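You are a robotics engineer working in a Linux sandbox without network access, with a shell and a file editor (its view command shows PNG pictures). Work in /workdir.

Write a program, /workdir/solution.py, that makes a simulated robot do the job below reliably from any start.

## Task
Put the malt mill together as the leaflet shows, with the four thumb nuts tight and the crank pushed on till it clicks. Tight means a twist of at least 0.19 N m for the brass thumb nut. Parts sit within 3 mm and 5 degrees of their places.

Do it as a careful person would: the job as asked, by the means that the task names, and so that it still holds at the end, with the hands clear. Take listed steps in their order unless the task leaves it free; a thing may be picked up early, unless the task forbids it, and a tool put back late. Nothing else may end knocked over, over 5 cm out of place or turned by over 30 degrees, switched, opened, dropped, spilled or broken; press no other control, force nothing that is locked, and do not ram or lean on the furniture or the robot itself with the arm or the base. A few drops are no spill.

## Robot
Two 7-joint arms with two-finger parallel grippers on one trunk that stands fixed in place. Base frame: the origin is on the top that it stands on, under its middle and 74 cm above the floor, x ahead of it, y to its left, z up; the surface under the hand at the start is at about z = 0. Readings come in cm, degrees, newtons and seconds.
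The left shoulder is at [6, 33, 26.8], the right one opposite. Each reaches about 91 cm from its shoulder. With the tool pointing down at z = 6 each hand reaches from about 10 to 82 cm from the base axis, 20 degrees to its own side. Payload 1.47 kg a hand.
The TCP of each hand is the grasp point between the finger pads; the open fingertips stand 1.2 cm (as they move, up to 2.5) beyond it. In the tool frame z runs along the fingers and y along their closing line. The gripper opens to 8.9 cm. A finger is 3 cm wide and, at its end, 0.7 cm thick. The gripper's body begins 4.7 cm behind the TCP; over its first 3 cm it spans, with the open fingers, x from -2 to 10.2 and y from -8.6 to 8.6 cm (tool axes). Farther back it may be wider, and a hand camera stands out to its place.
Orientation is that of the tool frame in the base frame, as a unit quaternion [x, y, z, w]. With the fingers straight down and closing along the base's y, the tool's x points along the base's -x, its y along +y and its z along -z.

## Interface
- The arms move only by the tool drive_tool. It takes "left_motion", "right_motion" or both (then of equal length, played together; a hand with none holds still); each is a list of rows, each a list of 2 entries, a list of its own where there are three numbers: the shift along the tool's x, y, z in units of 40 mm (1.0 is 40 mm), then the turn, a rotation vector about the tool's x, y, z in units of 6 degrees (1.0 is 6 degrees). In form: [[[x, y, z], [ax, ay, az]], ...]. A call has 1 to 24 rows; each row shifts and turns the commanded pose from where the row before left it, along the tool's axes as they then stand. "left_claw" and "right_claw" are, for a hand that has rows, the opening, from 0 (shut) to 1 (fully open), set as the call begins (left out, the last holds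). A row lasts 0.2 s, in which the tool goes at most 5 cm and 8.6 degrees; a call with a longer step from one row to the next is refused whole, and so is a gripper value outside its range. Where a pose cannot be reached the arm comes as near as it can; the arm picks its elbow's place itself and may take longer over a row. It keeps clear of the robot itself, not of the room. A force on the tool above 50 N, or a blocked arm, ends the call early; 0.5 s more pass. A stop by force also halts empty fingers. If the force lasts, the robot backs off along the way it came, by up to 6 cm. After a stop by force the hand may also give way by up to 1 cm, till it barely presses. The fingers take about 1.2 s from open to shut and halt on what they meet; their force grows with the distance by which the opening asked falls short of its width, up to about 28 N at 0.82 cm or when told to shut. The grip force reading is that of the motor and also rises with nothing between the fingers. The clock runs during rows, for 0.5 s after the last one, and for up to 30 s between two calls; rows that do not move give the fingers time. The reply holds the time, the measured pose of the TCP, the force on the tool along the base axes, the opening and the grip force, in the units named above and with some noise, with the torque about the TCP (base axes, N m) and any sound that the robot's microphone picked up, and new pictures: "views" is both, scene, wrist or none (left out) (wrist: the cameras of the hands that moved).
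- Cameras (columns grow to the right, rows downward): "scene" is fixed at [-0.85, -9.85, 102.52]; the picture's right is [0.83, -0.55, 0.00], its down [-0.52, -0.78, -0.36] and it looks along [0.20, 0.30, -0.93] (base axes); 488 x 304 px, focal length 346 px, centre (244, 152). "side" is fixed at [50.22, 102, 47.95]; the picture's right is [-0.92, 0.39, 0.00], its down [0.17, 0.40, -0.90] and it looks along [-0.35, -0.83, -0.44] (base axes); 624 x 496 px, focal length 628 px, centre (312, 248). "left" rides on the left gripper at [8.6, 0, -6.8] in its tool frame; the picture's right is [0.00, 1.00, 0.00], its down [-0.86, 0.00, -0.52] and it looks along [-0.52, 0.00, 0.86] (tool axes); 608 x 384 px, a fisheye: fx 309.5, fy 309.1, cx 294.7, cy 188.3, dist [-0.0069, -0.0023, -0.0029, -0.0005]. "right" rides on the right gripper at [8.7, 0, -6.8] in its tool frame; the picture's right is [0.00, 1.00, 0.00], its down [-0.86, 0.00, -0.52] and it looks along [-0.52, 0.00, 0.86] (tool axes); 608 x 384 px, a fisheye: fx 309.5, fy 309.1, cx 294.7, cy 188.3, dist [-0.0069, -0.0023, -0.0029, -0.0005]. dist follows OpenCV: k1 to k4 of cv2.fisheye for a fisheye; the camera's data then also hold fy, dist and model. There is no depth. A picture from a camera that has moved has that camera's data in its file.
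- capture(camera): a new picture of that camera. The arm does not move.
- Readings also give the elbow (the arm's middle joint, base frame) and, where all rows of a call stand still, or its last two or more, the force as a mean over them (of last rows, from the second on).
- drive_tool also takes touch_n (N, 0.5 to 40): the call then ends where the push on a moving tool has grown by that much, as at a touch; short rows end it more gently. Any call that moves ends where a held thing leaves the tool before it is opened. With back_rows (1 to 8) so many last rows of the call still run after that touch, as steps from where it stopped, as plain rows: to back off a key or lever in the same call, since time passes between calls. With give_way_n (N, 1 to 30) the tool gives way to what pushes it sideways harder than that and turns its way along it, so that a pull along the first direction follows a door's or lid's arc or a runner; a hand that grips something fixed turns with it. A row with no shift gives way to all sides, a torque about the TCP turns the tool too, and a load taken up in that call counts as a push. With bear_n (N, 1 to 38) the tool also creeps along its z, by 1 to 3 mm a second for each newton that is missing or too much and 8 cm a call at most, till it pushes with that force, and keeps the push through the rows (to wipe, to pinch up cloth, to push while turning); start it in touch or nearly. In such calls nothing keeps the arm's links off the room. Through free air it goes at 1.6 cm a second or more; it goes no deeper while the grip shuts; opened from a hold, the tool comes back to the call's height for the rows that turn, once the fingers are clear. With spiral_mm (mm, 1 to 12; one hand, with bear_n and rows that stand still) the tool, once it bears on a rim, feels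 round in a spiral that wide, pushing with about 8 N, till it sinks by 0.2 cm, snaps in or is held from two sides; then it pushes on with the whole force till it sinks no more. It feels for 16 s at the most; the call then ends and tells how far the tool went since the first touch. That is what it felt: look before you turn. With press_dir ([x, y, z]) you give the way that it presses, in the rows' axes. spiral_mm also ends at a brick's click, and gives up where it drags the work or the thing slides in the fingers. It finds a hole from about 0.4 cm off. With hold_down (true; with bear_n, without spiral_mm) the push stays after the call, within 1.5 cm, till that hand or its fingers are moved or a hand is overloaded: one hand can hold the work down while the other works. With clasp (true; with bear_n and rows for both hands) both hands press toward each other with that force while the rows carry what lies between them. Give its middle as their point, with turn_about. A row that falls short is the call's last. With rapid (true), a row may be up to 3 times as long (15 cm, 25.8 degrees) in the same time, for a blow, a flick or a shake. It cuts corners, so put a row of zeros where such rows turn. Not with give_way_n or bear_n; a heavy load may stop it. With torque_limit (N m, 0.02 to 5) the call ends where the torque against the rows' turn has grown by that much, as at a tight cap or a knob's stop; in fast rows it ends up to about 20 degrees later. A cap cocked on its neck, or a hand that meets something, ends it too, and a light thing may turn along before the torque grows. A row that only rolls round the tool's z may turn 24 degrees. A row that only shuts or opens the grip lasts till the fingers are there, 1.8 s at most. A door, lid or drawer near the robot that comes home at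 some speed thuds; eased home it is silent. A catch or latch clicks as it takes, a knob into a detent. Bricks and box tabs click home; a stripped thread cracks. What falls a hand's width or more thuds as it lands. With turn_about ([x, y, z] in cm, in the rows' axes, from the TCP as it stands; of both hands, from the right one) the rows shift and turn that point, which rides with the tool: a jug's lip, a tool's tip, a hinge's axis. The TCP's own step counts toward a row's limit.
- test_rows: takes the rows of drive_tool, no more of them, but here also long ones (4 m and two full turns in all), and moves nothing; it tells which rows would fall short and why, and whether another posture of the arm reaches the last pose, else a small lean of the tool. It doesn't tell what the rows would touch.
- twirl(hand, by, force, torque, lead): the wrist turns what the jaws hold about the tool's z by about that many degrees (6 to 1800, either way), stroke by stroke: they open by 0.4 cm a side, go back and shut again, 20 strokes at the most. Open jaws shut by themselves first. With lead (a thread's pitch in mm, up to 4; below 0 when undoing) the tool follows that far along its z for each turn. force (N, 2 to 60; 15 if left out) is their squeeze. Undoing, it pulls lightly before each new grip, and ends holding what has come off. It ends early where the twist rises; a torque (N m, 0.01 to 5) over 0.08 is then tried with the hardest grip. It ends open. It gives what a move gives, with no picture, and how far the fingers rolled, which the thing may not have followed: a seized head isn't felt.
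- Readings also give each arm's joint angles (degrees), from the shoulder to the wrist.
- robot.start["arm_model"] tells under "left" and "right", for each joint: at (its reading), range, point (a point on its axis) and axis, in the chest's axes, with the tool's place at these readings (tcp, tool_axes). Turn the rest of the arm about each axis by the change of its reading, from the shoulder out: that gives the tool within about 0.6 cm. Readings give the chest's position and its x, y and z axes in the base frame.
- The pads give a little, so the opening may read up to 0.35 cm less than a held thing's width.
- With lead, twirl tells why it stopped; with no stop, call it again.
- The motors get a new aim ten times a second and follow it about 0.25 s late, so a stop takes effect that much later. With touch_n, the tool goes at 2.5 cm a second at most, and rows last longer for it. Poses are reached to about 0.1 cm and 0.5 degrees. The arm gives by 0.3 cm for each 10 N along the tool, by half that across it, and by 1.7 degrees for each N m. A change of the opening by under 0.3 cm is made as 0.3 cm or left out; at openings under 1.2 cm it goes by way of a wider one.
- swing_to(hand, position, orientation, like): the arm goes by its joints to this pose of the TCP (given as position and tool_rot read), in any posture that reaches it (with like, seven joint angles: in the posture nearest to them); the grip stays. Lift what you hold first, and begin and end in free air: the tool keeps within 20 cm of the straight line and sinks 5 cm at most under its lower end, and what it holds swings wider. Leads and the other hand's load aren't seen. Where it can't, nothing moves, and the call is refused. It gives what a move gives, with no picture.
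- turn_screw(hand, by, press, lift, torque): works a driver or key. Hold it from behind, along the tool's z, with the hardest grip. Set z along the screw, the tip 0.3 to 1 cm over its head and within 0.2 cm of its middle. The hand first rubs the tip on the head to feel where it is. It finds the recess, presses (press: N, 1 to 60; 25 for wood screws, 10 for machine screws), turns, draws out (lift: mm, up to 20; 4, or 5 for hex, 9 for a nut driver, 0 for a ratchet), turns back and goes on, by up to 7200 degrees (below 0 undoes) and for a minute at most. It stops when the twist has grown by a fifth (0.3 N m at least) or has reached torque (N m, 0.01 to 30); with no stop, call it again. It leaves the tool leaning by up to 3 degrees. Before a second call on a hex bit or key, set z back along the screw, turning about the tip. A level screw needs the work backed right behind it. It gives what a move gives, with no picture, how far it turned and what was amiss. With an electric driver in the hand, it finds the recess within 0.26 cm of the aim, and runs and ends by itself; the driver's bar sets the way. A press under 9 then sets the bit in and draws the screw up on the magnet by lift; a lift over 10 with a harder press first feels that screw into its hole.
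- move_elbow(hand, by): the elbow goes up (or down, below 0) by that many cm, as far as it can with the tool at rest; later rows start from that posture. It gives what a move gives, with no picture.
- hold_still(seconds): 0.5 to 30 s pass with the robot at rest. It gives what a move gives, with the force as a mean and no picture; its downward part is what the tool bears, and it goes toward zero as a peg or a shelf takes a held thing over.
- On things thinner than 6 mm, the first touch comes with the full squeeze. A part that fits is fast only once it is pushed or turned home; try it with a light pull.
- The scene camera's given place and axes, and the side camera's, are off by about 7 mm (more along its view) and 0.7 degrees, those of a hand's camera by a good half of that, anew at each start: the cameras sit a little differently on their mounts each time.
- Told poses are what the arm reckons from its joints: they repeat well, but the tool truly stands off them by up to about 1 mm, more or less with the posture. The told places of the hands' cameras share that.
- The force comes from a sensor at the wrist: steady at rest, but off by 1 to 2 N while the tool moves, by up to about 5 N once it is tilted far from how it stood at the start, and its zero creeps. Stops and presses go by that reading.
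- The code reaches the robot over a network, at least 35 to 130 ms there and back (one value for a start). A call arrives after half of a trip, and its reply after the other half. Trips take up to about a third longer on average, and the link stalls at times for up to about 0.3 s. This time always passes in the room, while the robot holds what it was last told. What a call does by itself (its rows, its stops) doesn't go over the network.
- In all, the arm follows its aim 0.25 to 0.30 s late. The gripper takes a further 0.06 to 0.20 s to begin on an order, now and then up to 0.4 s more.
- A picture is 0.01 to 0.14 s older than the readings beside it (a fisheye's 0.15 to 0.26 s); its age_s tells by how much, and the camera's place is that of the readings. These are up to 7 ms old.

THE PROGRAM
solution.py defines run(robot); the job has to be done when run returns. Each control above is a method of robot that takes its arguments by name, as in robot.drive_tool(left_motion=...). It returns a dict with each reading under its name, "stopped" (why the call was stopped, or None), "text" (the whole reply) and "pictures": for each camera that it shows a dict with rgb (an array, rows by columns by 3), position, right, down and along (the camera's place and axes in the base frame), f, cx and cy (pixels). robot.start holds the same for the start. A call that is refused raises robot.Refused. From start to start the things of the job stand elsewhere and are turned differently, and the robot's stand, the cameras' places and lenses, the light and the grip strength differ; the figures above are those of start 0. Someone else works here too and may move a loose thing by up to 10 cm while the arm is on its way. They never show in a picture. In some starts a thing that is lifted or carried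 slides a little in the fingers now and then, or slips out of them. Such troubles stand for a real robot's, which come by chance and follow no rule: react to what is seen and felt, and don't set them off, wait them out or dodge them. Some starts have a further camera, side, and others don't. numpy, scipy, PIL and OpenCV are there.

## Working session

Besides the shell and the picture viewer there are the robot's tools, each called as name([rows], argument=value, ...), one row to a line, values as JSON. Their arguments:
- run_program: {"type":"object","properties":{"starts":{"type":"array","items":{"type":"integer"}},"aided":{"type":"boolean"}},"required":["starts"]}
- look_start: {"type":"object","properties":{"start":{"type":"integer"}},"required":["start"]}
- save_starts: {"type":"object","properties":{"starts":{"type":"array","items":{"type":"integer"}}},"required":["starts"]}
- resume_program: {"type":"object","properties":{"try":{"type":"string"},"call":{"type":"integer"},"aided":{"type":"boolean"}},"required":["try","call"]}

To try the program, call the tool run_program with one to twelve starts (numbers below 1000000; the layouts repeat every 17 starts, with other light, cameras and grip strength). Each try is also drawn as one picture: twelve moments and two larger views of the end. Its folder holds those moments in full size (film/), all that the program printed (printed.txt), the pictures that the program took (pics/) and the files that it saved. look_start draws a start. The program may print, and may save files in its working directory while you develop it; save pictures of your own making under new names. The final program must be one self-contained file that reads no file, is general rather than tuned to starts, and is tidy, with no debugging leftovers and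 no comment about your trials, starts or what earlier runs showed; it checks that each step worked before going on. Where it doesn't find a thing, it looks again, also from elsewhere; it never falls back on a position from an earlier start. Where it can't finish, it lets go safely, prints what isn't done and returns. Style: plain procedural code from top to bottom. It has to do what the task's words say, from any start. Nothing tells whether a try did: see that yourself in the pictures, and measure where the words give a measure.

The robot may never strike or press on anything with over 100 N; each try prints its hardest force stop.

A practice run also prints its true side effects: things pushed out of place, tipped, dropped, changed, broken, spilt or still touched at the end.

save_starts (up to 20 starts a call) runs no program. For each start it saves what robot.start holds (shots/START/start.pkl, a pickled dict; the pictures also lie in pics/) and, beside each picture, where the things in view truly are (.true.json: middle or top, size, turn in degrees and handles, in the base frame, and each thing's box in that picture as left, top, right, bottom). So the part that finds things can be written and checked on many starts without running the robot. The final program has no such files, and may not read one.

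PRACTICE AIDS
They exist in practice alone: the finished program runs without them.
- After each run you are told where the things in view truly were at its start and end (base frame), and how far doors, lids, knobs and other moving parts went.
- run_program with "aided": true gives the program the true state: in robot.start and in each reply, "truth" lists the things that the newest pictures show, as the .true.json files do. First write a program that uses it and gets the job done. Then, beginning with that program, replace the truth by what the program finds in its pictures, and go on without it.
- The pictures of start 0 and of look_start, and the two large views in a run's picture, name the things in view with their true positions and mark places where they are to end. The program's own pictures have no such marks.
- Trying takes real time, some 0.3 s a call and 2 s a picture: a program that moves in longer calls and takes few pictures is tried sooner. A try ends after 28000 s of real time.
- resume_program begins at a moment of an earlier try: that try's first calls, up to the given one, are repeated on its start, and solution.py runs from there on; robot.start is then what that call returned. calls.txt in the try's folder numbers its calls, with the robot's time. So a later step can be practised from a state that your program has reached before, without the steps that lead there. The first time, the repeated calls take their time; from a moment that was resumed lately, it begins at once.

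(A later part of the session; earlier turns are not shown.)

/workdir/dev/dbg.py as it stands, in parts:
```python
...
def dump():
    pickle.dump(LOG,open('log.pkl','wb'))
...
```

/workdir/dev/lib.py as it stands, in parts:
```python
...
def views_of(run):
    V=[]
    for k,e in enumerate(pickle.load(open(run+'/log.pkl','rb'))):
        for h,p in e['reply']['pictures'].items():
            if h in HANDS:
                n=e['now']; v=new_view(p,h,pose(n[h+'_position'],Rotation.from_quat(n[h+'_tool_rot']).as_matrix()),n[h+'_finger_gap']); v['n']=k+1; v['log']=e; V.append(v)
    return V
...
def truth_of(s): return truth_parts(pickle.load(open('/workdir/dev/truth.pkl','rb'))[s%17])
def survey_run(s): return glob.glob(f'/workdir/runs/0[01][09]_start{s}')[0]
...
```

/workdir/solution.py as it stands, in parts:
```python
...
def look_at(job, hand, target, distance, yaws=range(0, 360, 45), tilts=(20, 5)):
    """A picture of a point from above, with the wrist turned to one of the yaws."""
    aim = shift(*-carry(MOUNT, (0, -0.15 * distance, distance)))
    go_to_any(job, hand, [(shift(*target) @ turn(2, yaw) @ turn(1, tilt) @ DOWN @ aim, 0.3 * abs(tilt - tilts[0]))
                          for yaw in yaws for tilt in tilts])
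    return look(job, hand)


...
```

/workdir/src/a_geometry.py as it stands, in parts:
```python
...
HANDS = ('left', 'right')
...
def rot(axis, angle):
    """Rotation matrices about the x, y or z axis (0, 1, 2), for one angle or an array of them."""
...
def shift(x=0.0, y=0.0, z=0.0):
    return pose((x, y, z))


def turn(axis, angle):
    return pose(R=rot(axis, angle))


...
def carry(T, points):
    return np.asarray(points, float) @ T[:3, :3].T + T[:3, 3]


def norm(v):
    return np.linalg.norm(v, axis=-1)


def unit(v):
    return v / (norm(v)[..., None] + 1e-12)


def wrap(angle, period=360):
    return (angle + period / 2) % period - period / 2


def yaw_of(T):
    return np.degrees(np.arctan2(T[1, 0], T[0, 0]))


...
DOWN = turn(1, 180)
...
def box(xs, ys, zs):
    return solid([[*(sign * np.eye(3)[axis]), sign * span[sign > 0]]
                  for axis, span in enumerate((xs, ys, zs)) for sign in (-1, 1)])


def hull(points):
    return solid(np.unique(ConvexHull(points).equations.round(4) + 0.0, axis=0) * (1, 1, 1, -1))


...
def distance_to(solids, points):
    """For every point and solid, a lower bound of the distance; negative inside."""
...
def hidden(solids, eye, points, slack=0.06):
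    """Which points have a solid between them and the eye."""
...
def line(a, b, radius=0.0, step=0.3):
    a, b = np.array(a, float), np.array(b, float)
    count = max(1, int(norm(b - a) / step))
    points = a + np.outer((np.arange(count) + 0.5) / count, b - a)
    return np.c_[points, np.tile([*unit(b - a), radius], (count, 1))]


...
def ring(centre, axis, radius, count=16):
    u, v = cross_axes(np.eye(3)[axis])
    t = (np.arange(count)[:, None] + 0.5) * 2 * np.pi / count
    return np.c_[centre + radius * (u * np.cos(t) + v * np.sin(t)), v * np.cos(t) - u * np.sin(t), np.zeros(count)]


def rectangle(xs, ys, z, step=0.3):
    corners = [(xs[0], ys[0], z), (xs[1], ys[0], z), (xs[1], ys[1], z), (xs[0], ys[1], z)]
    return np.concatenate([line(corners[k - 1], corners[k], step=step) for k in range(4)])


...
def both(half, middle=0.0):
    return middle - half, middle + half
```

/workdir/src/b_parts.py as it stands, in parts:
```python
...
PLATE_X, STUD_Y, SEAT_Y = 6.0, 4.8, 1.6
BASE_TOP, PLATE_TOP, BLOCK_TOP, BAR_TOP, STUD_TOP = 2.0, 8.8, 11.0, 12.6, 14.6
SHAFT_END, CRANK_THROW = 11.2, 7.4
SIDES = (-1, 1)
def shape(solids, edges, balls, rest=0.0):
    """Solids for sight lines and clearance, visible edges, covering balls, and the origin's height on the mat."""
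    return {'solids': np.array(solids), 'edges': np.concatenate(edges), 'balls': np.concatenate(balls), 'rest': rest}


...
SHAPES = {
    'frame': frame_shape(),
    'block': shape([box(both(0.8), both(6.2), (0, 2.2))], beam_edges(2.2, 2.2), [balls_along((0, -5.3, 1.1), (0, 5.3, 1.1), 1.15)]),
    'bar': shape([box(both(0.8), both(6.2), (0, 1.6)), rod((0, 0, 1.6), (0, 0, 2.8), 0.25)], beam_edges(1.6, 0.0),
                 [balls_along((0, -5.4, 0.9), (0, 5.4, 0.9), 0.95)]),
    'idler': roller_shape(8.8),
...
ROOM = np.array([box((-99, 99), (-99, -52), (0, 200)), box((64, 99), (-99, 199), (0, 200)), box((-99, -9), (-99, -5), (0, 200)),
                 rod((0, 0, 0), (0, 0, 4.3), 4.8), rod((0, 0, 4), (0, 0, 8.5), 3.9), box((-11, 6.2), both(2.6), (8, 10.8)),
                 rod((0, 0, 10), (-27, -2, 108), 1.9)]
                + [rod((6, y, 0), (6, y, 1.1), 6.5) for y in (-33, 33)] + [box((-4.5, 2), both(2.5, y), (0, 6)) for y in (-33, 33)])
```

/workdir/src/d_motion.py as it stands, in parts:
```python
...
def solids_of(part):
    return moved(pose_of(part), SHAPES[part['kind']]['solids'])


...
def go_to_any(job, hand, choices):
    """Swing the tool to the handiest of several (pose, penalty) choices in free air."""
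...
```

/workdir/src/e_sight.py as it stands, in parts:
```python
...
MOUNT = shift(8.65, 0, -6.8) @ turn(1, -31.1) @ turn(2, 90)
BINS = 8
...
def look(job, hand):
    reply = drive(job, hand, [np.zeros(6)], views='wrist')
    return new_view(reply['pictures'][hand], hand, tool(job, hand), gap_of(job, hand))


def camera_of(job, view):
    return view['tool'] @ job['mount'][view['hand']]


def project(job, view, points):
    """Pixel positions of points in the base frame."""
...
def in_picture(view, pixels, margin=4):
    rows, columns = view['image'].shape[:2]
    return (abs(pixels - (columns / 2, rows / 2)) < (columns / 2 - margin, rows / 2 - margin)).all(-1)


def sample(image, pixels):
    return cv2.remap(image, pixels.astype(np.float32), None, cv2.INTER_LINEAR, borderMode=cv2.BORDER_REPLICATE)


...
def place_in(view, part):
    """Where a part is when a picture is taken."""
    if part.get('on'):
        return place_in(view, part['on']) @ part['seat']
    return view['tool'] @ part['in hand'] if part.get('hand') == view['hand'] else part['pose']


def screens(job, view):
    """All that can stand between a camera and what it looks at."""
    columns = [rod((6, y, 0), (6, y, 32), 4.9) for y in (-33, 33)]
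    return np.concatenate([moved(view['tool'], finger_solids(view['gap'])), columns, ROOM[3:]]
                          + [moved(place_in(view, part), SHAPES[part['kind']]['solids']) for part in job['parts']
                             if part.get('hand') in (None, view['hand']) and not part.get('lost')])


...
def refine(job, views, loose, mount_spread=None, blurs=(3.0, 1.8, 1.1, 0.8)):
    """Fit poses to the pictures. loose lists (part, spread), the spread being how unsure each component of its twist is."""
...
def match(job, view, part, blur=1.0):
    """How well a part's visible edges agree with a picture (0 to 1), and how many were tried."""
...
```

```bash
cd /workdir
cat > src/f_find.py <<'EOF'
# ---------------------------------------------------------------- finding the parts
# Pictures are mapped onto a level grid at the height of a part's top. There the part is a flat
# pattern of edges and colours, which is tried at every place and yaw.

CELL = 0.25
TABLE = np.array([[-12.0, -34.0], [66.0, 72.0]])


def spots(xs, ys, colour):
    return [(x, y, colour) for x in xs for y in ys]


def pattern(height, period, edges, colours, least):
    """The top height, the yaw after which the pattern repeats, its edges and coloured spots, and the least match that counts."""
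    return {'height': height, 'period': period, 'edges': np.concatenate(edges), 'colours': colours, 'least': least}


def flat(*corners):
    return np.concatenate([line((*a, 0), (*b, 0), step=0.7) for a, b in zip(corners, corners[1:])])


BEAM_OUTLINE = [rectangle(both(0.8), both(6.2), 0, 0.7)] + [ring((0, s * STUD_Y, 0), 2, 0.36, 4) for s in SIDES]
BEAM_SPOTS = ((-0.3, 0.3), (-5.7, -3.9, -2.7, 0, 2.7, 3.9, 5.7))
PATTERNS = {
    'leaflet': pattern(0, 360, [flat((0, -21), (0, 21))] + [flat((0, 21 * s), (1.5, 21 * s)) for s in SIDES],
                       spots([1], range(-20, 21, 2), 'paper') + spots([-1], range(-20, 21, 2), 'mat')
                       + spots([0.3, 0.6, 0.9], (-23, -22, 22, 23), 'mat'), 0.2),
    'frame': pattern(PLATE_TOP, 180, [rectangle(both(0.8, s * PLATE_X), both(6.2), 0, 0.7) for s in SIDES],
                     spots((-6, 6), range(-4, 5), 'grey') + spots((-3, 0, 3), (-2, 0, 2), 'wood'), 0.4),
    'cradle': pattern(2.3, 180, [rectangle(both(0.5, s * 5.9), both(6), 0, 0.7) for s in SIDES],
                      spots((-5.9, 5.9), (-5, -2, -1, 0, 1, 2, 5), 'wood') + spots((-3, 0, 3), [0], 'wood') + spots((-8, 8), (-1, 1), 'mat'), 0.35),
    'drive': pattern(2.2, 360, [rectangle(both(5), both(1.5), 0, 0.7), rectangle((-8.8, -5), both(0.4), 0, 0.7),
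                                rectangle((5, SHAFT_END), both(0.4), 0, 0.5)], spots((-8, -4, -2, 0, 2, 4, 8, 9.6, 10.2, 10.8), [0], 'grey'), 0.35),
    'idler': pattern(2.2, 180, [rectangle(both(5), both(1.5), 0, 0.7)] + [rectangle(both(1.9, 6.9 * s), both(0.4), 0, 0.7) for s in SIDES],
                     spots((-8, -4, -2, 0, 2, 4, 8), [0], 'grey'), 0.35),
    'hopper': pattern(10, 180, [rectangle(both(8.4), both(6.3), 0, 0.7)], spots((-6, -3, 0, 3, 6), (-4.5, 4.5), 'grey'), 0.4),
    'crank': pattern(1.3, 360, [rectangle((0, 2.4), both(1.2), 0, 0.5), flat((1.6, 1.2), (1.6, 8.4)), flat((2.3, 1.2), (2.3, 6.2)),
                                rectangle((2.3, 9.2), both(1.2, CRANK_THROW), 0, 0.7)],
                     spots((3, 4.4, 5.8, 7.2, 8.6), (6.9, 7.9), 'red') + spots((0.6, 1.8), (-0.5, 0.5), 'dark') + spots([2], (2, 3.5, 5), 'dark'), 0.35),
    'block': pattern(2.2, 180, BEAM_OUTLINE, spots(*BEAM_SPOTS, 'brass'), 0.45),
    'bar': pattern(1.6, 180, BEAM_OUTLINE, spots(*BEAM_SPOTS, 'dark'), 0.35),
    'nut': pattern(1.7, 1, [ring((0, 0, 0), 2, 1.27, 20), ring((0, 0, 0), 2, 0.31, 4)],
                   spots((-0.6, 0.6), (-0.6, 0.6), 'brass') + spots((-0.85, 0.85), [0], 'brass') + spots((-2, 2), (-2, 2), 'mat'), 0.4),
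}


def ramp(value, low, high):
    return np.clip((value - low) / (high - low), 0, 1)


def grid(area, height, cell):
    xs, ys = [np.arange(low + cell / 2, high, cell) for low, high in area.T]
    return np.stack([*np.meshgrid(xs, ys, indexing='ij'), np.full((len(xs), len(ys)), height)], -1)


def tints(image):
    """Logarithmic warmth, redness and brightness of the square roots of RGB values."""
    red, green, blue = np.moveaxis(2 * np.log(image), -1, 0)
    return np.stack([red - blue, red - green, green], -1)


def mat_tints(job, view):
    """The tints of the mat: the commonest bluish colour on the table."""
    pixels = project(job, view, grid(np.array([[0, -34], [50, 58]]), 0, 1.0))
    seen = tints(sample(view['image'], pixels)[in_picture(view, pixels)])
    seen = seen[seen[:, 2] > np.percentile(seen[:, 2], 20)]
    return np.median(seen[seen[:, 0] <= np.percentile(seen[:, 0], 45)], 0)


def colours_of(job, view, image):
    warm, red, bright = np.moveaxis(tints(image) - mat_tints(job, view), -1, 0)
    plain = 1 - ramp(red, 0.65, 0.9)
    return {'mat': (1 - ramp(warm, 0.1, 0.22)) * ramp(bright, -1.1, -0.7), 'red': ramp(red, 0.6, 0.9),
            'brass': np.maximum(ramp(warm, 0.6, 0.95), ramp(warm, 0.2, 0.35) * ramp(bright, 0.45, 0.7)) * plain,
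            'wood': ramp(warm, 0.45, 0.65) * plain, 'dark': ramp(-bright, 0.25, 0.6) * (1 - ramp(warm, 0.55, 0.75)),
            'grey': ramp(warm, 0.08, 0.18) * (1 - ramp(warm, 0.45, 0.6)), 'paper': ramp(warm, 0.15, 0.28) * ramp(bright, 0, 0.2)}


def edge_maps(image, grain):
    """For each of BINS directions of the normal, measured from the first axis, how clear an edge each pixel is."""
    down, across = np.gradient(image, axis=(0, 1))
    dd, da, aa = (down * down).sum(-1), (down * across).sum(-1), (across * across).sum(-1)
    angles = np.arange(BINS) * np.pi / BINS
    slopes = [np.sqrt(np.maximum(dd * c * c + 2 * da * c * s + aa * s * s, 0)) for c, s in zip(np.cos(angles), np.sin(angles))]
    return [(np.maximum(slopes[k] - slopes[k - BINS // 2], 0) / (slopes[k] + 4 * grain)).astype(np.float32) for k in range(BINS)]


def level_maps(job, views, area, height):
    """Edge and colour maps of a level, averaged over the pictures in which each cell is in sight."""
    points, sums, count = grid(area, height, CELL), {}, 0
    coarse = points[2::4, 2::4]
    for view in views:
        pixels = project(job, view, points)
        eye = camera_of(job, view)[:3, 3]
        clear = ~hidden(screens(job, view), eye, coarse.reshape(-1, 3) + (0, 0, 0.2)).reshape(coarse.shape[:2])
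        weight = in_picture(view, pixels) * cv2.resize(clear.astype(np.float32), points.shape[1::-1])
        weight = (weight * ((eye[2] - height) / norm(points - eye)) ** 3).astype(np.float32)
        image = sample(view['image'], pixels)
        for name, layer in [*enumerate(edge_maps(image, view['grain'])), *colours_of(job, view, image).items()]:
            sums[name] = sums.get(name, 0) + weight * layer
        count = count + weight
    return {name: (layer / (count + 0.05)).astype(np.float32) for name, layer in sums.items()}


def candidates(job, views, kind, area, count):
    """The poses on the mat at which a kind of part fits the pictures best."""
    plan = PATTERNS[kind]
    pad = int(norm(plan['edges'][:, :2]).max() / CELL) + 12
    maps = level_maps(job, views, area + np.array([[-1], [1]]) * pad * CELL, plan['height'])
    rows, columns = np.array(maps[0].shape) - 2 * pad

    def mean_of(points, names):
        cells = np.round(points / CELL).astype(int) + pad
        return sum(maps[name][r:r + rows, c:c + columns] for (r, c), name in zip(cells, names)) / len(names)

    yaws = np.arange(-12, 12.1, 1) if kind == 'leaflet' else np.arange(0, plan['period'], 3)
    best, best_yaw = np.zeros((rows, columns)), np.zeros((rows, columns))
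    for yaw in yaws:
        R = rot(2, yaw)[:2, :2]
        normals = np.degrees(np.arctan2(plan['edges'][:, 4], plan['edges'][:, 3])) + yaw + 90
        edges = mean_of(plan['edges'][:, :2] @ R.T, np.round(normals * BINS / 180).astype(int) % BINS)
        colours = mean_of(np.array([spot[:2] for spot in plan['colours']]) @ R.T, [spot[2] for spot in plan['colours']])
        score = edges * (colours + 0.1)
        best_yaw[score > best] = yaw
        best = np.maximum(best, score)
    found = []
    for _ in range(count):
        r, c = np.unravel_index(best.argmax(), best.shape)
        found.append((best[r, c], shift(*(area[0] + (np.array([r, c]) + 0.5) * CELL), SHAPES[kind]['rest']) @ turn(2, best_yaw[r, c])))
        best[max(r - 8, 0):r + 9, max(c - 8, 0):c + 9] = 0
    return found


def look_at(job, hand, target, distance, yaws=range(0, 360, 45), tilts=(20, 5)):
    """A picture of a point from above, with the wrist turned to one of the yaws."""
    aim = shift(*-carry(MOUNT, (0, -0.15 * distance, distance)))
    go_to_any(job, hand, [(shift(*target) @ turn(2, yaw) @ turn(1, tilt) @ DOWN @ aim, 0.3 * abs(tilt - tilts[0]))
                          for yaw in yaws for tilt in tilts])
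    return look(job, hand)


SURVEY = {'right': [((30, -10, 0), (180, 135, 225)), ((12, 8, 0), (90, 45, 135)), ((42, 8, 0), (0, -45, 45))],
          'left': [((32, 30, 0), (180, 225, 135)), ((38, 48, 0), (270, 315, 0)), ((14, 50, 0), (270, 225, 315))]}
UNSEEN = np.array([box((-5, 99), (-28, 199), (0, 16)), hull([(x, y, z) for x, z in ((42, 0), (55, 28), (70, 28), (70, 0)) for y in (-15, 56)])])


EOF
cat > dev/d1.py <<'EOF'
from lib import *
# calibrate from truth, then show margins of the flat patterns
for s in map(int,sys.argv[1:]):
    V=views_of(survey_run(s)); TR=truth_of(s)
    job=dict(parts=truth_of(s),mount={h:MOUNT for h in HANDS})
    refine(job,V,[(p,(.05,.05,.01,.01,.01,.5)) for p in job['parts'] if p['kind']!='leaflet'],(.3,.3,.3,.4,.4,.4),blurs=(6,4,2,1.2))
    job['parts']=[]; out=[]; t=time.time()
    for kind in PATTERNS:
        tr=[p['pose'] for p in TR if p['kind']==kind]
        C=candidates(job,V,kind,TABLE,len(tr)+3)
        good=[c for c,T in C if min(norm(T[:2,3]-U[:2,3]) for U in tr)<1.0]; bad=[(c,T) for c,T in C if min(norm(T[:2,3]-U[:2,3]) for U in tr)>6]
        out.append('%s %s%.2f/%.2f'%(kind[:4],'' if len(good)>=len(tr) else 'MISS ',min(good[:len(tr)]+[9]),bad[0][0] if bad else 0))
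        if kind not in('drive','idler'): job['parts']+=[p for p in TR if p['kind']==kind and kind!='cradle']
    print(s,' '.join(out),'%.0fs'%(time.time()-t),flush=True)
EOF
export OMP_NUM_THREADS=1 OPENBLAS_NUM_THREADS=1; python3 dev/d1.py 1 2 3 4 5 6 7 8 9 > v/o1 & python3 dev/d1.py 10 11 12 13 14 15 16 17 > v/o2; wait; cat v/o1 v/o2
```

```text
1 leaf 0.85/0.00 fram 0.74/0.00 crad 0.54/0.40 driv 0.52/0.45 idle 0.50/0.50 hopp 0.66/0.00 cran 0.51/0.19 bloc 0.64/0.00 bar 0.63/0.42 nut 0.60/0.34 11s
2 leaf 0.80/0.00 fram 0.69/0.00 crad 0.53/0.34 driv 0.49/0.42 idle 0.49/0.48 hopp 0.61/0.00 cran 0.55/0.22 bloc 0.67/0.00 bar 0.42/0.38 nut 0.55/0.39 10s
3 leaf 0.86/0.00 fram 0.68/0.00 crad 0.59/0.47 driv 0.56/0.45 idle 0.55/0.55 hopp 0.66/0.00 cran 0.59/0.23 bloc 0.72/0.00 bar 0.59/0.43 nut 0.67/0.32 10s
4 leaf 0.87/0.00 fram 0.77/0.00 crad 0.51/0.47 driv 0.53/0.49 idle 0.53/0.52 hopp 0.61/0.00 cran 0.61/0.22 bloc 0.70/0.34 bar 0.59/0.50 nut 0.68/0.30 11s
5 leaf 0.84/0.00 fram 0.72/0.00 crad 0.58/0.43 driv 0.54/0.42 idle 0.55/0.52 hopp 0.57/0.00 cran 0.57/0.26 bloc 0.67/0.00 bar 0.53/0.45 nut 0.53/0.33 12s
6 leaf 0.84/0.00 fram 0.66/0.00 crad 0.49/0.42 driv 0.46/0.47 idle 0.51/0.48 hopp 0.61/0.00 cran 0.55/0.29 bloc 0.66/0.00 bar MISS 0.51/0.45 nut 0.63/0.39 11s
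7 leaf 0.84/0.00 fram 0.67/0.00 crad 0.56/0.38 driv 0.53/0.42 idle 0.53/0.54 hopp 0.61/0.00 cran 0.50/0.20 bloc 0.61/0.00 bar 0.42/0.39 nut 0.57/0.29 10s
8 leaf 0.85/0.00 fram 0.67/0.00 crad 0.61/0.33 driv 0.56/0.43 idle 0.50/0.54 hopp 0.48/0.00 cran 0.48/0.19 bloc 0.62/0.00 bar MISS 0.53/0.40 nut 0.62/0.34 10s
9 leaf 0.86/0.00 fram 0.74/0.00 crad 0.54/0.42 driv 0.53/0.46 idle 0.54/0.52 hopp 0.60/0.28 cran 0.56/0.20 bloc 0.65/0.00 bar 0.53/0.50 nut 0.61/0.37 11s
10 leaf 0.83/0.00 fram 0.66/0.00 crad 0.50/0.36 driv 0.49/0.43 idle 0.48/0.50 hopp 0.61/0.00 cran 0.52/0.18 bloc 0.64/0.00 bar 0.58/0.51 nut 0.66/0.34 11s
11 leaf 0.82/0.00 fram 0.64/0.00 crad 0.56/0.39 driv 0.49/0.45 idle 0.51/0.50 hopp 0.58/0.27 cran 0.57/0.20 bloc 0.66/0.00 bar 0.57/0.43 nut 0.64/0.39 10s
12 leaf 0.84/0.00 fram 0.81/0.00 crad 0.58/0.43 driv 0.57/0.46 idle 0.56/0.57 hopp 0.57/0.00 cran 0.55/0.26 bloc 0.69/0.00 bar 0.48/0.48 nut 0.58/0.34 11s
13 leaf 0.81/0.00 fram 0.71/0.00 crad 0.53/0.35 driv 0.50/0.42 idle 0.48/0.50 hopp 0.50/0.00 cran 0.54/0.20 bloc 0.63/0.00 bar 0.50/0.35 nut 0.53/0.31 11s
14 leaf 0.86/0.00 fram 0.73/0.00 crad 0.52/0.45 driv 0.50/0.44 idle 0.50/0.50 hopp 0.60/0.00 cran 0.49/0.20 bloc 0.62/0.00 bar 0.54/0.48 nut 0.66/0.36 11s
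15 leaf 0.83/0.00 fram 0.78/0.00 crad 0.52/0.47 driv 0.53/0.46 idle 0.53/0.53 hopp 0.56/0.00 cran 0.55/0.20 bloc 0.51/0.32 bar 0.53/0.56 nut 0.59/0.31 11s
16 leaf 0.85/0.00 fram 0.72/0.00 crad 0.52/0.41 driv 0.51/0.47 idle 0.51/0.53 hopp 0.64/0.00 cran 0.59/0.21 bloc 0.64/0.00 bar 0.60/0.44 nut 0.64/0.42 11s
17 leaf 0.85/0.00 fram 0.71/0.00 crad 0.50/0.43 driv 0.48/0.47 idle 0.47/0.48 hopp 0.53/0.27 cran 0.54/0.21 bloc 0.60/0.00 bar 0.47/0.47 nut 0.59/0.30 11s
```

```bash
cd /workdir; python3 - <<'EOF'
s=open('src/f_find.py').read()
s=s.replace("""rectangle((5, SHAFT_END), both(0.4), 0, 0.5)], spots((-8, -4, -2, 0, 2, 4, 8, 9.6, 10.2, 10.8), [0], 'grey'), 0.35),""",
"""rectangle((5, SHAFT_END), both(0.4), 0, 0.5)],
                     spots((-8, -3, 3, 9.3, 9.6, 9.9, 10.2, 10.5, 10.8), [0], 'grey'), 0.35),""")
s=s.replace("""spots((-8, -4, -2, 0, 2, 4, 8), [0], 'grey'), 0.35),""","""spots((-8, -3, 0, 3, 8), [0], 'grey') + spots((-10.2, 10.2), [0], 'mat'), 0.35),""")
s=s.replace("coarse.reshape(-1, 3) + (0, 0, 0.2)","coarse.reshape(-1, 3) - (0, 0, 0.2)")
s=s.replace("""        best[max(r - 8, 0):r + 9, max(c - 8, 0):c + 9] = 0
    return found
""","""        best[max(r - 7, 0):r + 8, max(c - 7, 0):c + 8] = 0
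    return found


LYING = (0.5, 0.5, 0.04, 0.15, 0.15, 3)


def belief(job, views, part):
    \"\"\"How well a part matches the pictures that show it, the near ones counting most.\"\"\"
    scores, counts = np.array([match(job, view, part) for view in views]).T
    weights = counts / np.array([norm(camera_of(job, view)[:3, 3] - place_in(view, part)[:3, 3]) for view in views]) ** 2
    return scores @ weights / (weights.sum() + 1e-9)


def overlaps(job, part):
    \"\"\"Whether a part would lie inside something else.\"\"\"
    inner = SHAPES[part['kind']]['balls'][:, :3]
    if not len(inner):
        return False
    others = [solids_of(other) for other in job['parts'] if other is not part and not other.get('lost') and not other.get('hand')]
    return distance_to(np.concatenate([ROOM[3:]] + others), carry(part['pose'], inner)).min() < 0


def find(job, views, kind, area=TABLE):
    \"\"\"Look for the lost parts of a kind in these pictures.\"\"\"
    missing = [part for part in job['parts'] if part['kind'] == kind and part.get('lost')]
    rated, trial = [], missing[0]
    last_seen = trial['pose']
    found = candidates(job, views, kind, area, 3 + 4 * len(missing))
    for score, T in found:
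        trial['pose'] = T
        if score < max(0.2, 0.5 * found[0][0]) or overlaps(job, trial):
            continue
        trial['lost'] = False
        refine(job, views, [(trial, (0.5, 0.5, 0.5, 1, 1, 3) if kind in ROLLERS else LYING)], blurs=(2.5, 1.5, 1.0))
        rated.append((score, belief(job, views, trial), trial['pose']))
        trial['lost'] = True
    trial['pose'] = last_seen
    for score, fit, T in sorted(rated, key=lambda rating: -rating[0] * rating[1]):
        if missing and fit > PATTERNS[kind]['least'] and not overlaps(job, {'kind': kind, 'pose': T}):
            missing.pop(0).update(pose=T, lost=False, rating=(score, fit))
    return not missing
""")
s=s.replace("SHAPES[kind]['rest']) @","plan['height'] if kind in ROLLERS else SHAPES[kind]['rest']) @")
s=s.replace("CELL = 0.25\n","CELL = 0.25\nROLLERS = ('idler', 'drive')\n")
s=s.replace('''def look_at(''','''def label_redness(job, views, frame, side):
    """How red one long face of the wooden base is in the pictures that show it, or None."""
    points = carry(frame['pose'], [(x, 7.55 * side, z) for x in np.linspace(-2.8, 2.8, 15) for z in (0.5, 0.8, 1.1, 1.4)])
    shares = []
    for view in views:
        eye, pixels = camera_of(job, view)[:3, 3], project(job, view, points)
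        seen = in_picture(view, pixels) & ~hidden(screens(job, view), eye, points)
        if seen.mean() > 0.5 and side * unit(eye - points[0]) @ frame['pose'][:3, 1] > 0.15:
            shares.append((tints(sample(view['image'], pixels[None, seen]))[..., 1] - mat_tints(job, view)[1]).mean())
    return max(shares, default=None)


def mat_end(job, views):
    """The y at which the mat ends and the neighbouring work place begins."""
    area = np.array([[0.0, 52], [56, 72]])
    share = np.percentile(level_maps(job, views, area, 0)['mat'], 75, axis=0)
    return area[0, 1] + CELL * (share > 0.5).sum()


def look_at(''')
open('src/f_find.py','w').write(s)
EOF
cat > dev/d2.py <<'EOF'
from lib import *
KINDS=['frame','leaflet','hopper','drive','idler','cradle','crank','block','block','bar','bar','nut','nut','nut','nut']
for s in map(int,sys.argv[1:]):
    V=views_of(survey_run(s)); TR=truth_of(s); t=time.time()
    job=dict(parts=[dict(kind=k,pose=np.eye(4),lost=True) for k in KINDS],mount={h:MOUNT for h in HANDS})
    F=job['parts'][0]
    sc,F['pose']=candidates(job,V,'frame',TABLE,1)[0]; F['lost']=False; F['rating']=(sc,0)
    refine(job,V,[(F,LYING)],(.3,.3,.3,.4,.4,.4),blurs=(5,4,3,2,1.2))
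    for k in dict.fromkeys(KINDS[1:]): find(job,V,k)
    refine(job,V,[(p,LYING) for p in job['parts'] if not p['lost'] and p['kind'] not in('leaflet','cradle')],(.2,.2,.2,.3,.3,.3),blurs=(1.5,1,0.8))
    out=[]; worst=0
    for p in job['parts']:
        e=min(norm(p['pose'][:2,3]-q['pose'][:2,3]) for q in TR if q['kind']==p['kind']); 
        if p['kind']=='drive': e+=norm(p['pose'][:3,0]-[q for q in TR if q['kind']=='drive'][0]['pose'][:3,0])
        if p['lost']: out.append(p['kind']+' LOST')
        elif e>0.5: out.append('%s WRONG %.1f %s %s'%(p['kind'],e,p['pose'][:2,3].round(),np.round(p['rating'],2)))
        else: worst=max(worst,e); out.append('%s%2d/%2d'%(p['kind'][:2],*(100*np.array(p['rating']))))
    ok=abs(wrap(yaw_of(F['pose'])-yaw_of([q for q in TR if q['kind']=='frame'][0]['pose'])))<90
    r=[label_redness(job,V,F,sd) for sd in ((-1,1) if ok else (1,-1))]
    print(s,' '.join(out),'e%.2f'%worst,[x and round(float(x),2) for x in r],mat_end(job,V),'%.0fs'%(time.time()-t),flush=True)
    pickle.dump(job,open(f'dev/job_s{s}.pkl','wb'))
EOF
export OMP_NUM_THREADS=1 OPENBLAS_NUM_THREADS=1; python3 dev/d2.py 1 2 3 4 5 6 7 8 9 > v/o1 & python3 dev/d2.py 10 11 12 13 14 15 16 17 > v/o2; wait; cat v/o1 v/o2
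```

```text
1 fr56/ 0 le84/70 ho66/65 dr50/61 id49/64 cr56/69 cr51/63 bl65/70 bl62/67 ba63/70 ba62/71 nu70/77 nu71/75 nu69/71 nu59/71 e0.20 [0.41, 0.21] 61.75 19s
2 fr49/ 0 le79/77 ho61/59 dr47/64 id48/63 cr52/69 cr54/60 bl71/72 bl66/70 ba42/73 ba44/64 nu67/78 nu68/74 nu65/71 nu54/68 e0.20 [None, 0.25] 66.75 17s
3 fr47/ 0 le84/71 ho67/70 dr55/67 id53/61 cr59/73 cr58/67 bl70/76 bl72/72 ba59/78 ba61/72 nu71/82 nu70/80 nu67/80 nu70/75 e0.22 [0.39, None] 62.0 15s
4 fr69/ 0 le86/74 ho61/71 dr52/65 id52/65 cr52/71 cr60/67 bl73/80 bl69/78 ba61/76 ba58/75 nu77/80 nu71/77 nu69/73 nu67/73 e0.15 [0.34, 0.23] 61.75 18s
5 fr65/ 0 le82/70 ho56/67 dr54/67 id54/65 cr58/74 cr56/65 bl67/74 bl67/73 ba61/74 ba50/63 nu71/78 nu66/79 nu63/74 nu51/69 e0.21 [0.37, 0.24] 61.75 18s
6 fr45/ 0 le84/69 ho61/70 dr45/65 id50/64 cr49/72 cr55/66 bl68/77 bl67/77 ba50/82 bar WRONG 30.8 [ 9. 20.] [0.39 0.36] nu72/83 nu70/83 nu64/81 nu60/73 e0.13 [None, 0.25] 66.75 17s
7 fr42/ 0 le83/72 ho60/65 dr53/67 id52/63 cr53/70 cr50/67 bl61/74 bl60/70 ba41/78 ba49/62 nu71/76 nu61/78 nu58/71 nu58/69 e0.16 [0.37, 0.25] 66.75 18s
8 fr41/ 0 le84/73 ho48/72 dr54/67 id48/62 cr61/75 cr47/66 bl67/78 bl61/77 ba52/84 bar WRONG 1.0 [11. 49.] [0.33 0.6 ] nu68/78 nu64/76 nu62/76 nu62/72 e0.13 [0.4, 0.22] 66.75 18s
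9 fr61/ 0 le85/73 ho60/70 dr52/64 id53/64 cr55/71 cr55/69 bl71/75 bl64/71 ba57/78 ba53/66 nu78/78 nu72/84 nu69/81 nu60/67 e0.19 [0.38, None] 56.75 18s
10 fr44/ 0 le82/73 ho61/65 dr48/65 id46/64 cr52/70 cr52/67 bl64/79 bl62/80 ba58/76 ba57/76 nu71/82 nu68/83 nu67/83 nu66/76 e0.20 [0.37, 0.24] 56.75 19s
11 fr61/ 0 le80/72 ho59/65 dr48/64 id51/62 cr57/66 cr56/68 bl70/68 bl65/71 ba67/75 ba57/68 nu73/78 nu71/80 nu71/76 nu65/70 e0.20 [0.42, None] 61.75 15s
12 fr67/ 0 le83/70 ho55/71 dr56/67 id56/69 cr60/79 cr55/67 bl76/79 bl68/77 ba61/66 ba47/78 nu74/80 nu68/81 nu67/79 nu57/73 e0.19 [0.4, 0.24] 61.75 18s
13 fr68/ 0 le78/65 ho49/68 dr49/66 id47/63 cr52/72 cr53/63 bl63/71 bl62/70 ba54/76 ba48/71 nu65/71 nu63/73 nu60/69 nu51/61 e0.18 [0.43, None] 62.0 19s
14 fr43/ 0 le86/76 ho60/62 dr50/63 id49/58 cr52/66 cr48/60 bl72/70 bl62/74 ba53/70 ba55/58 nu68/73 nu70/71 nu68/72 nu66/67 e0.24 [0.36, 0.26] 66.75 17s
15 fr63/ 0 le82/67 ho53/66 dr52/61 id52/61 cr50/71 cr53/66 bl55/71 bl48/68 ba57/73 ba51/71 nu69/76 nu64/79 nu66/75 nu58/65 e0.23 [0.3, 0.25] 56.5 18s
16 fr44/ 0 le84/70 ho63/70 dr50/66 id50/67 cr51/73 cr58/66 bl69/76 bl66/69 ba61/75 ba61/74 nu74/81 nu68/79 nu62/68 nu62/68 e0.17 [0.43, 0.23] 61.75 19s
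17 fr61/ 0 le83/71 ho53/65 dr47/64 id47/59 cr50/69 cr53/65 bl60/68 bl61/66 ba51/69 ba47/70 nu68/66 nu64/66 nu62/63 nu58/63 e0.15 [None, 0.25] 61.75 18s
```

```bash
cd /workdir; ls; ls src dev; wc -l src/*.py
```

```text
dev
pics
runs
shots
solution.py
src
start0
v
dev:
__pycache__
ba.py
ba007.pkl
ba2.py
base0.py
cam.py
carve.py
d1.py
d2.py
dbg.py
f1.py
f2.py
fake.py
job007.pkl
job_s1.pkl
job_s10.pkl
job_s11.pkl
job_s12.pkl
job_s13.pkl
job_s14.pkl
job_s15.pkl
job_s16.pkl
job_s17.pkl
job_s2.pkl
job_s3.pkl
job_s4.pkl
job_s5.pkl
job_s6.pkl
job_s7.pkl
job_s8.pkl
job_s9.pkl
k0.py
kin.py
lay.py
lib.py
m1.py
m2.py
meas.py
mk.sh
mont.py
t1.py
t2.py
t3.py
t4.py
t5.py
t6.py
t7.py
t8.py
t9.py
tbl.py
truth.pkl
up.py
x1.py
x2.py
x3.py

src:
a_geometry.py
b_parts.py
c_arm.py
d_motion.py
e_sight.py
f_find.py
  189 src/a_geometry.py
  100 src/b_parts.py
  124 src/c_arm.py
  217 src/d_motion.py
  142 src/e_sight.py
  207 src/f_find.py
  979 total
```

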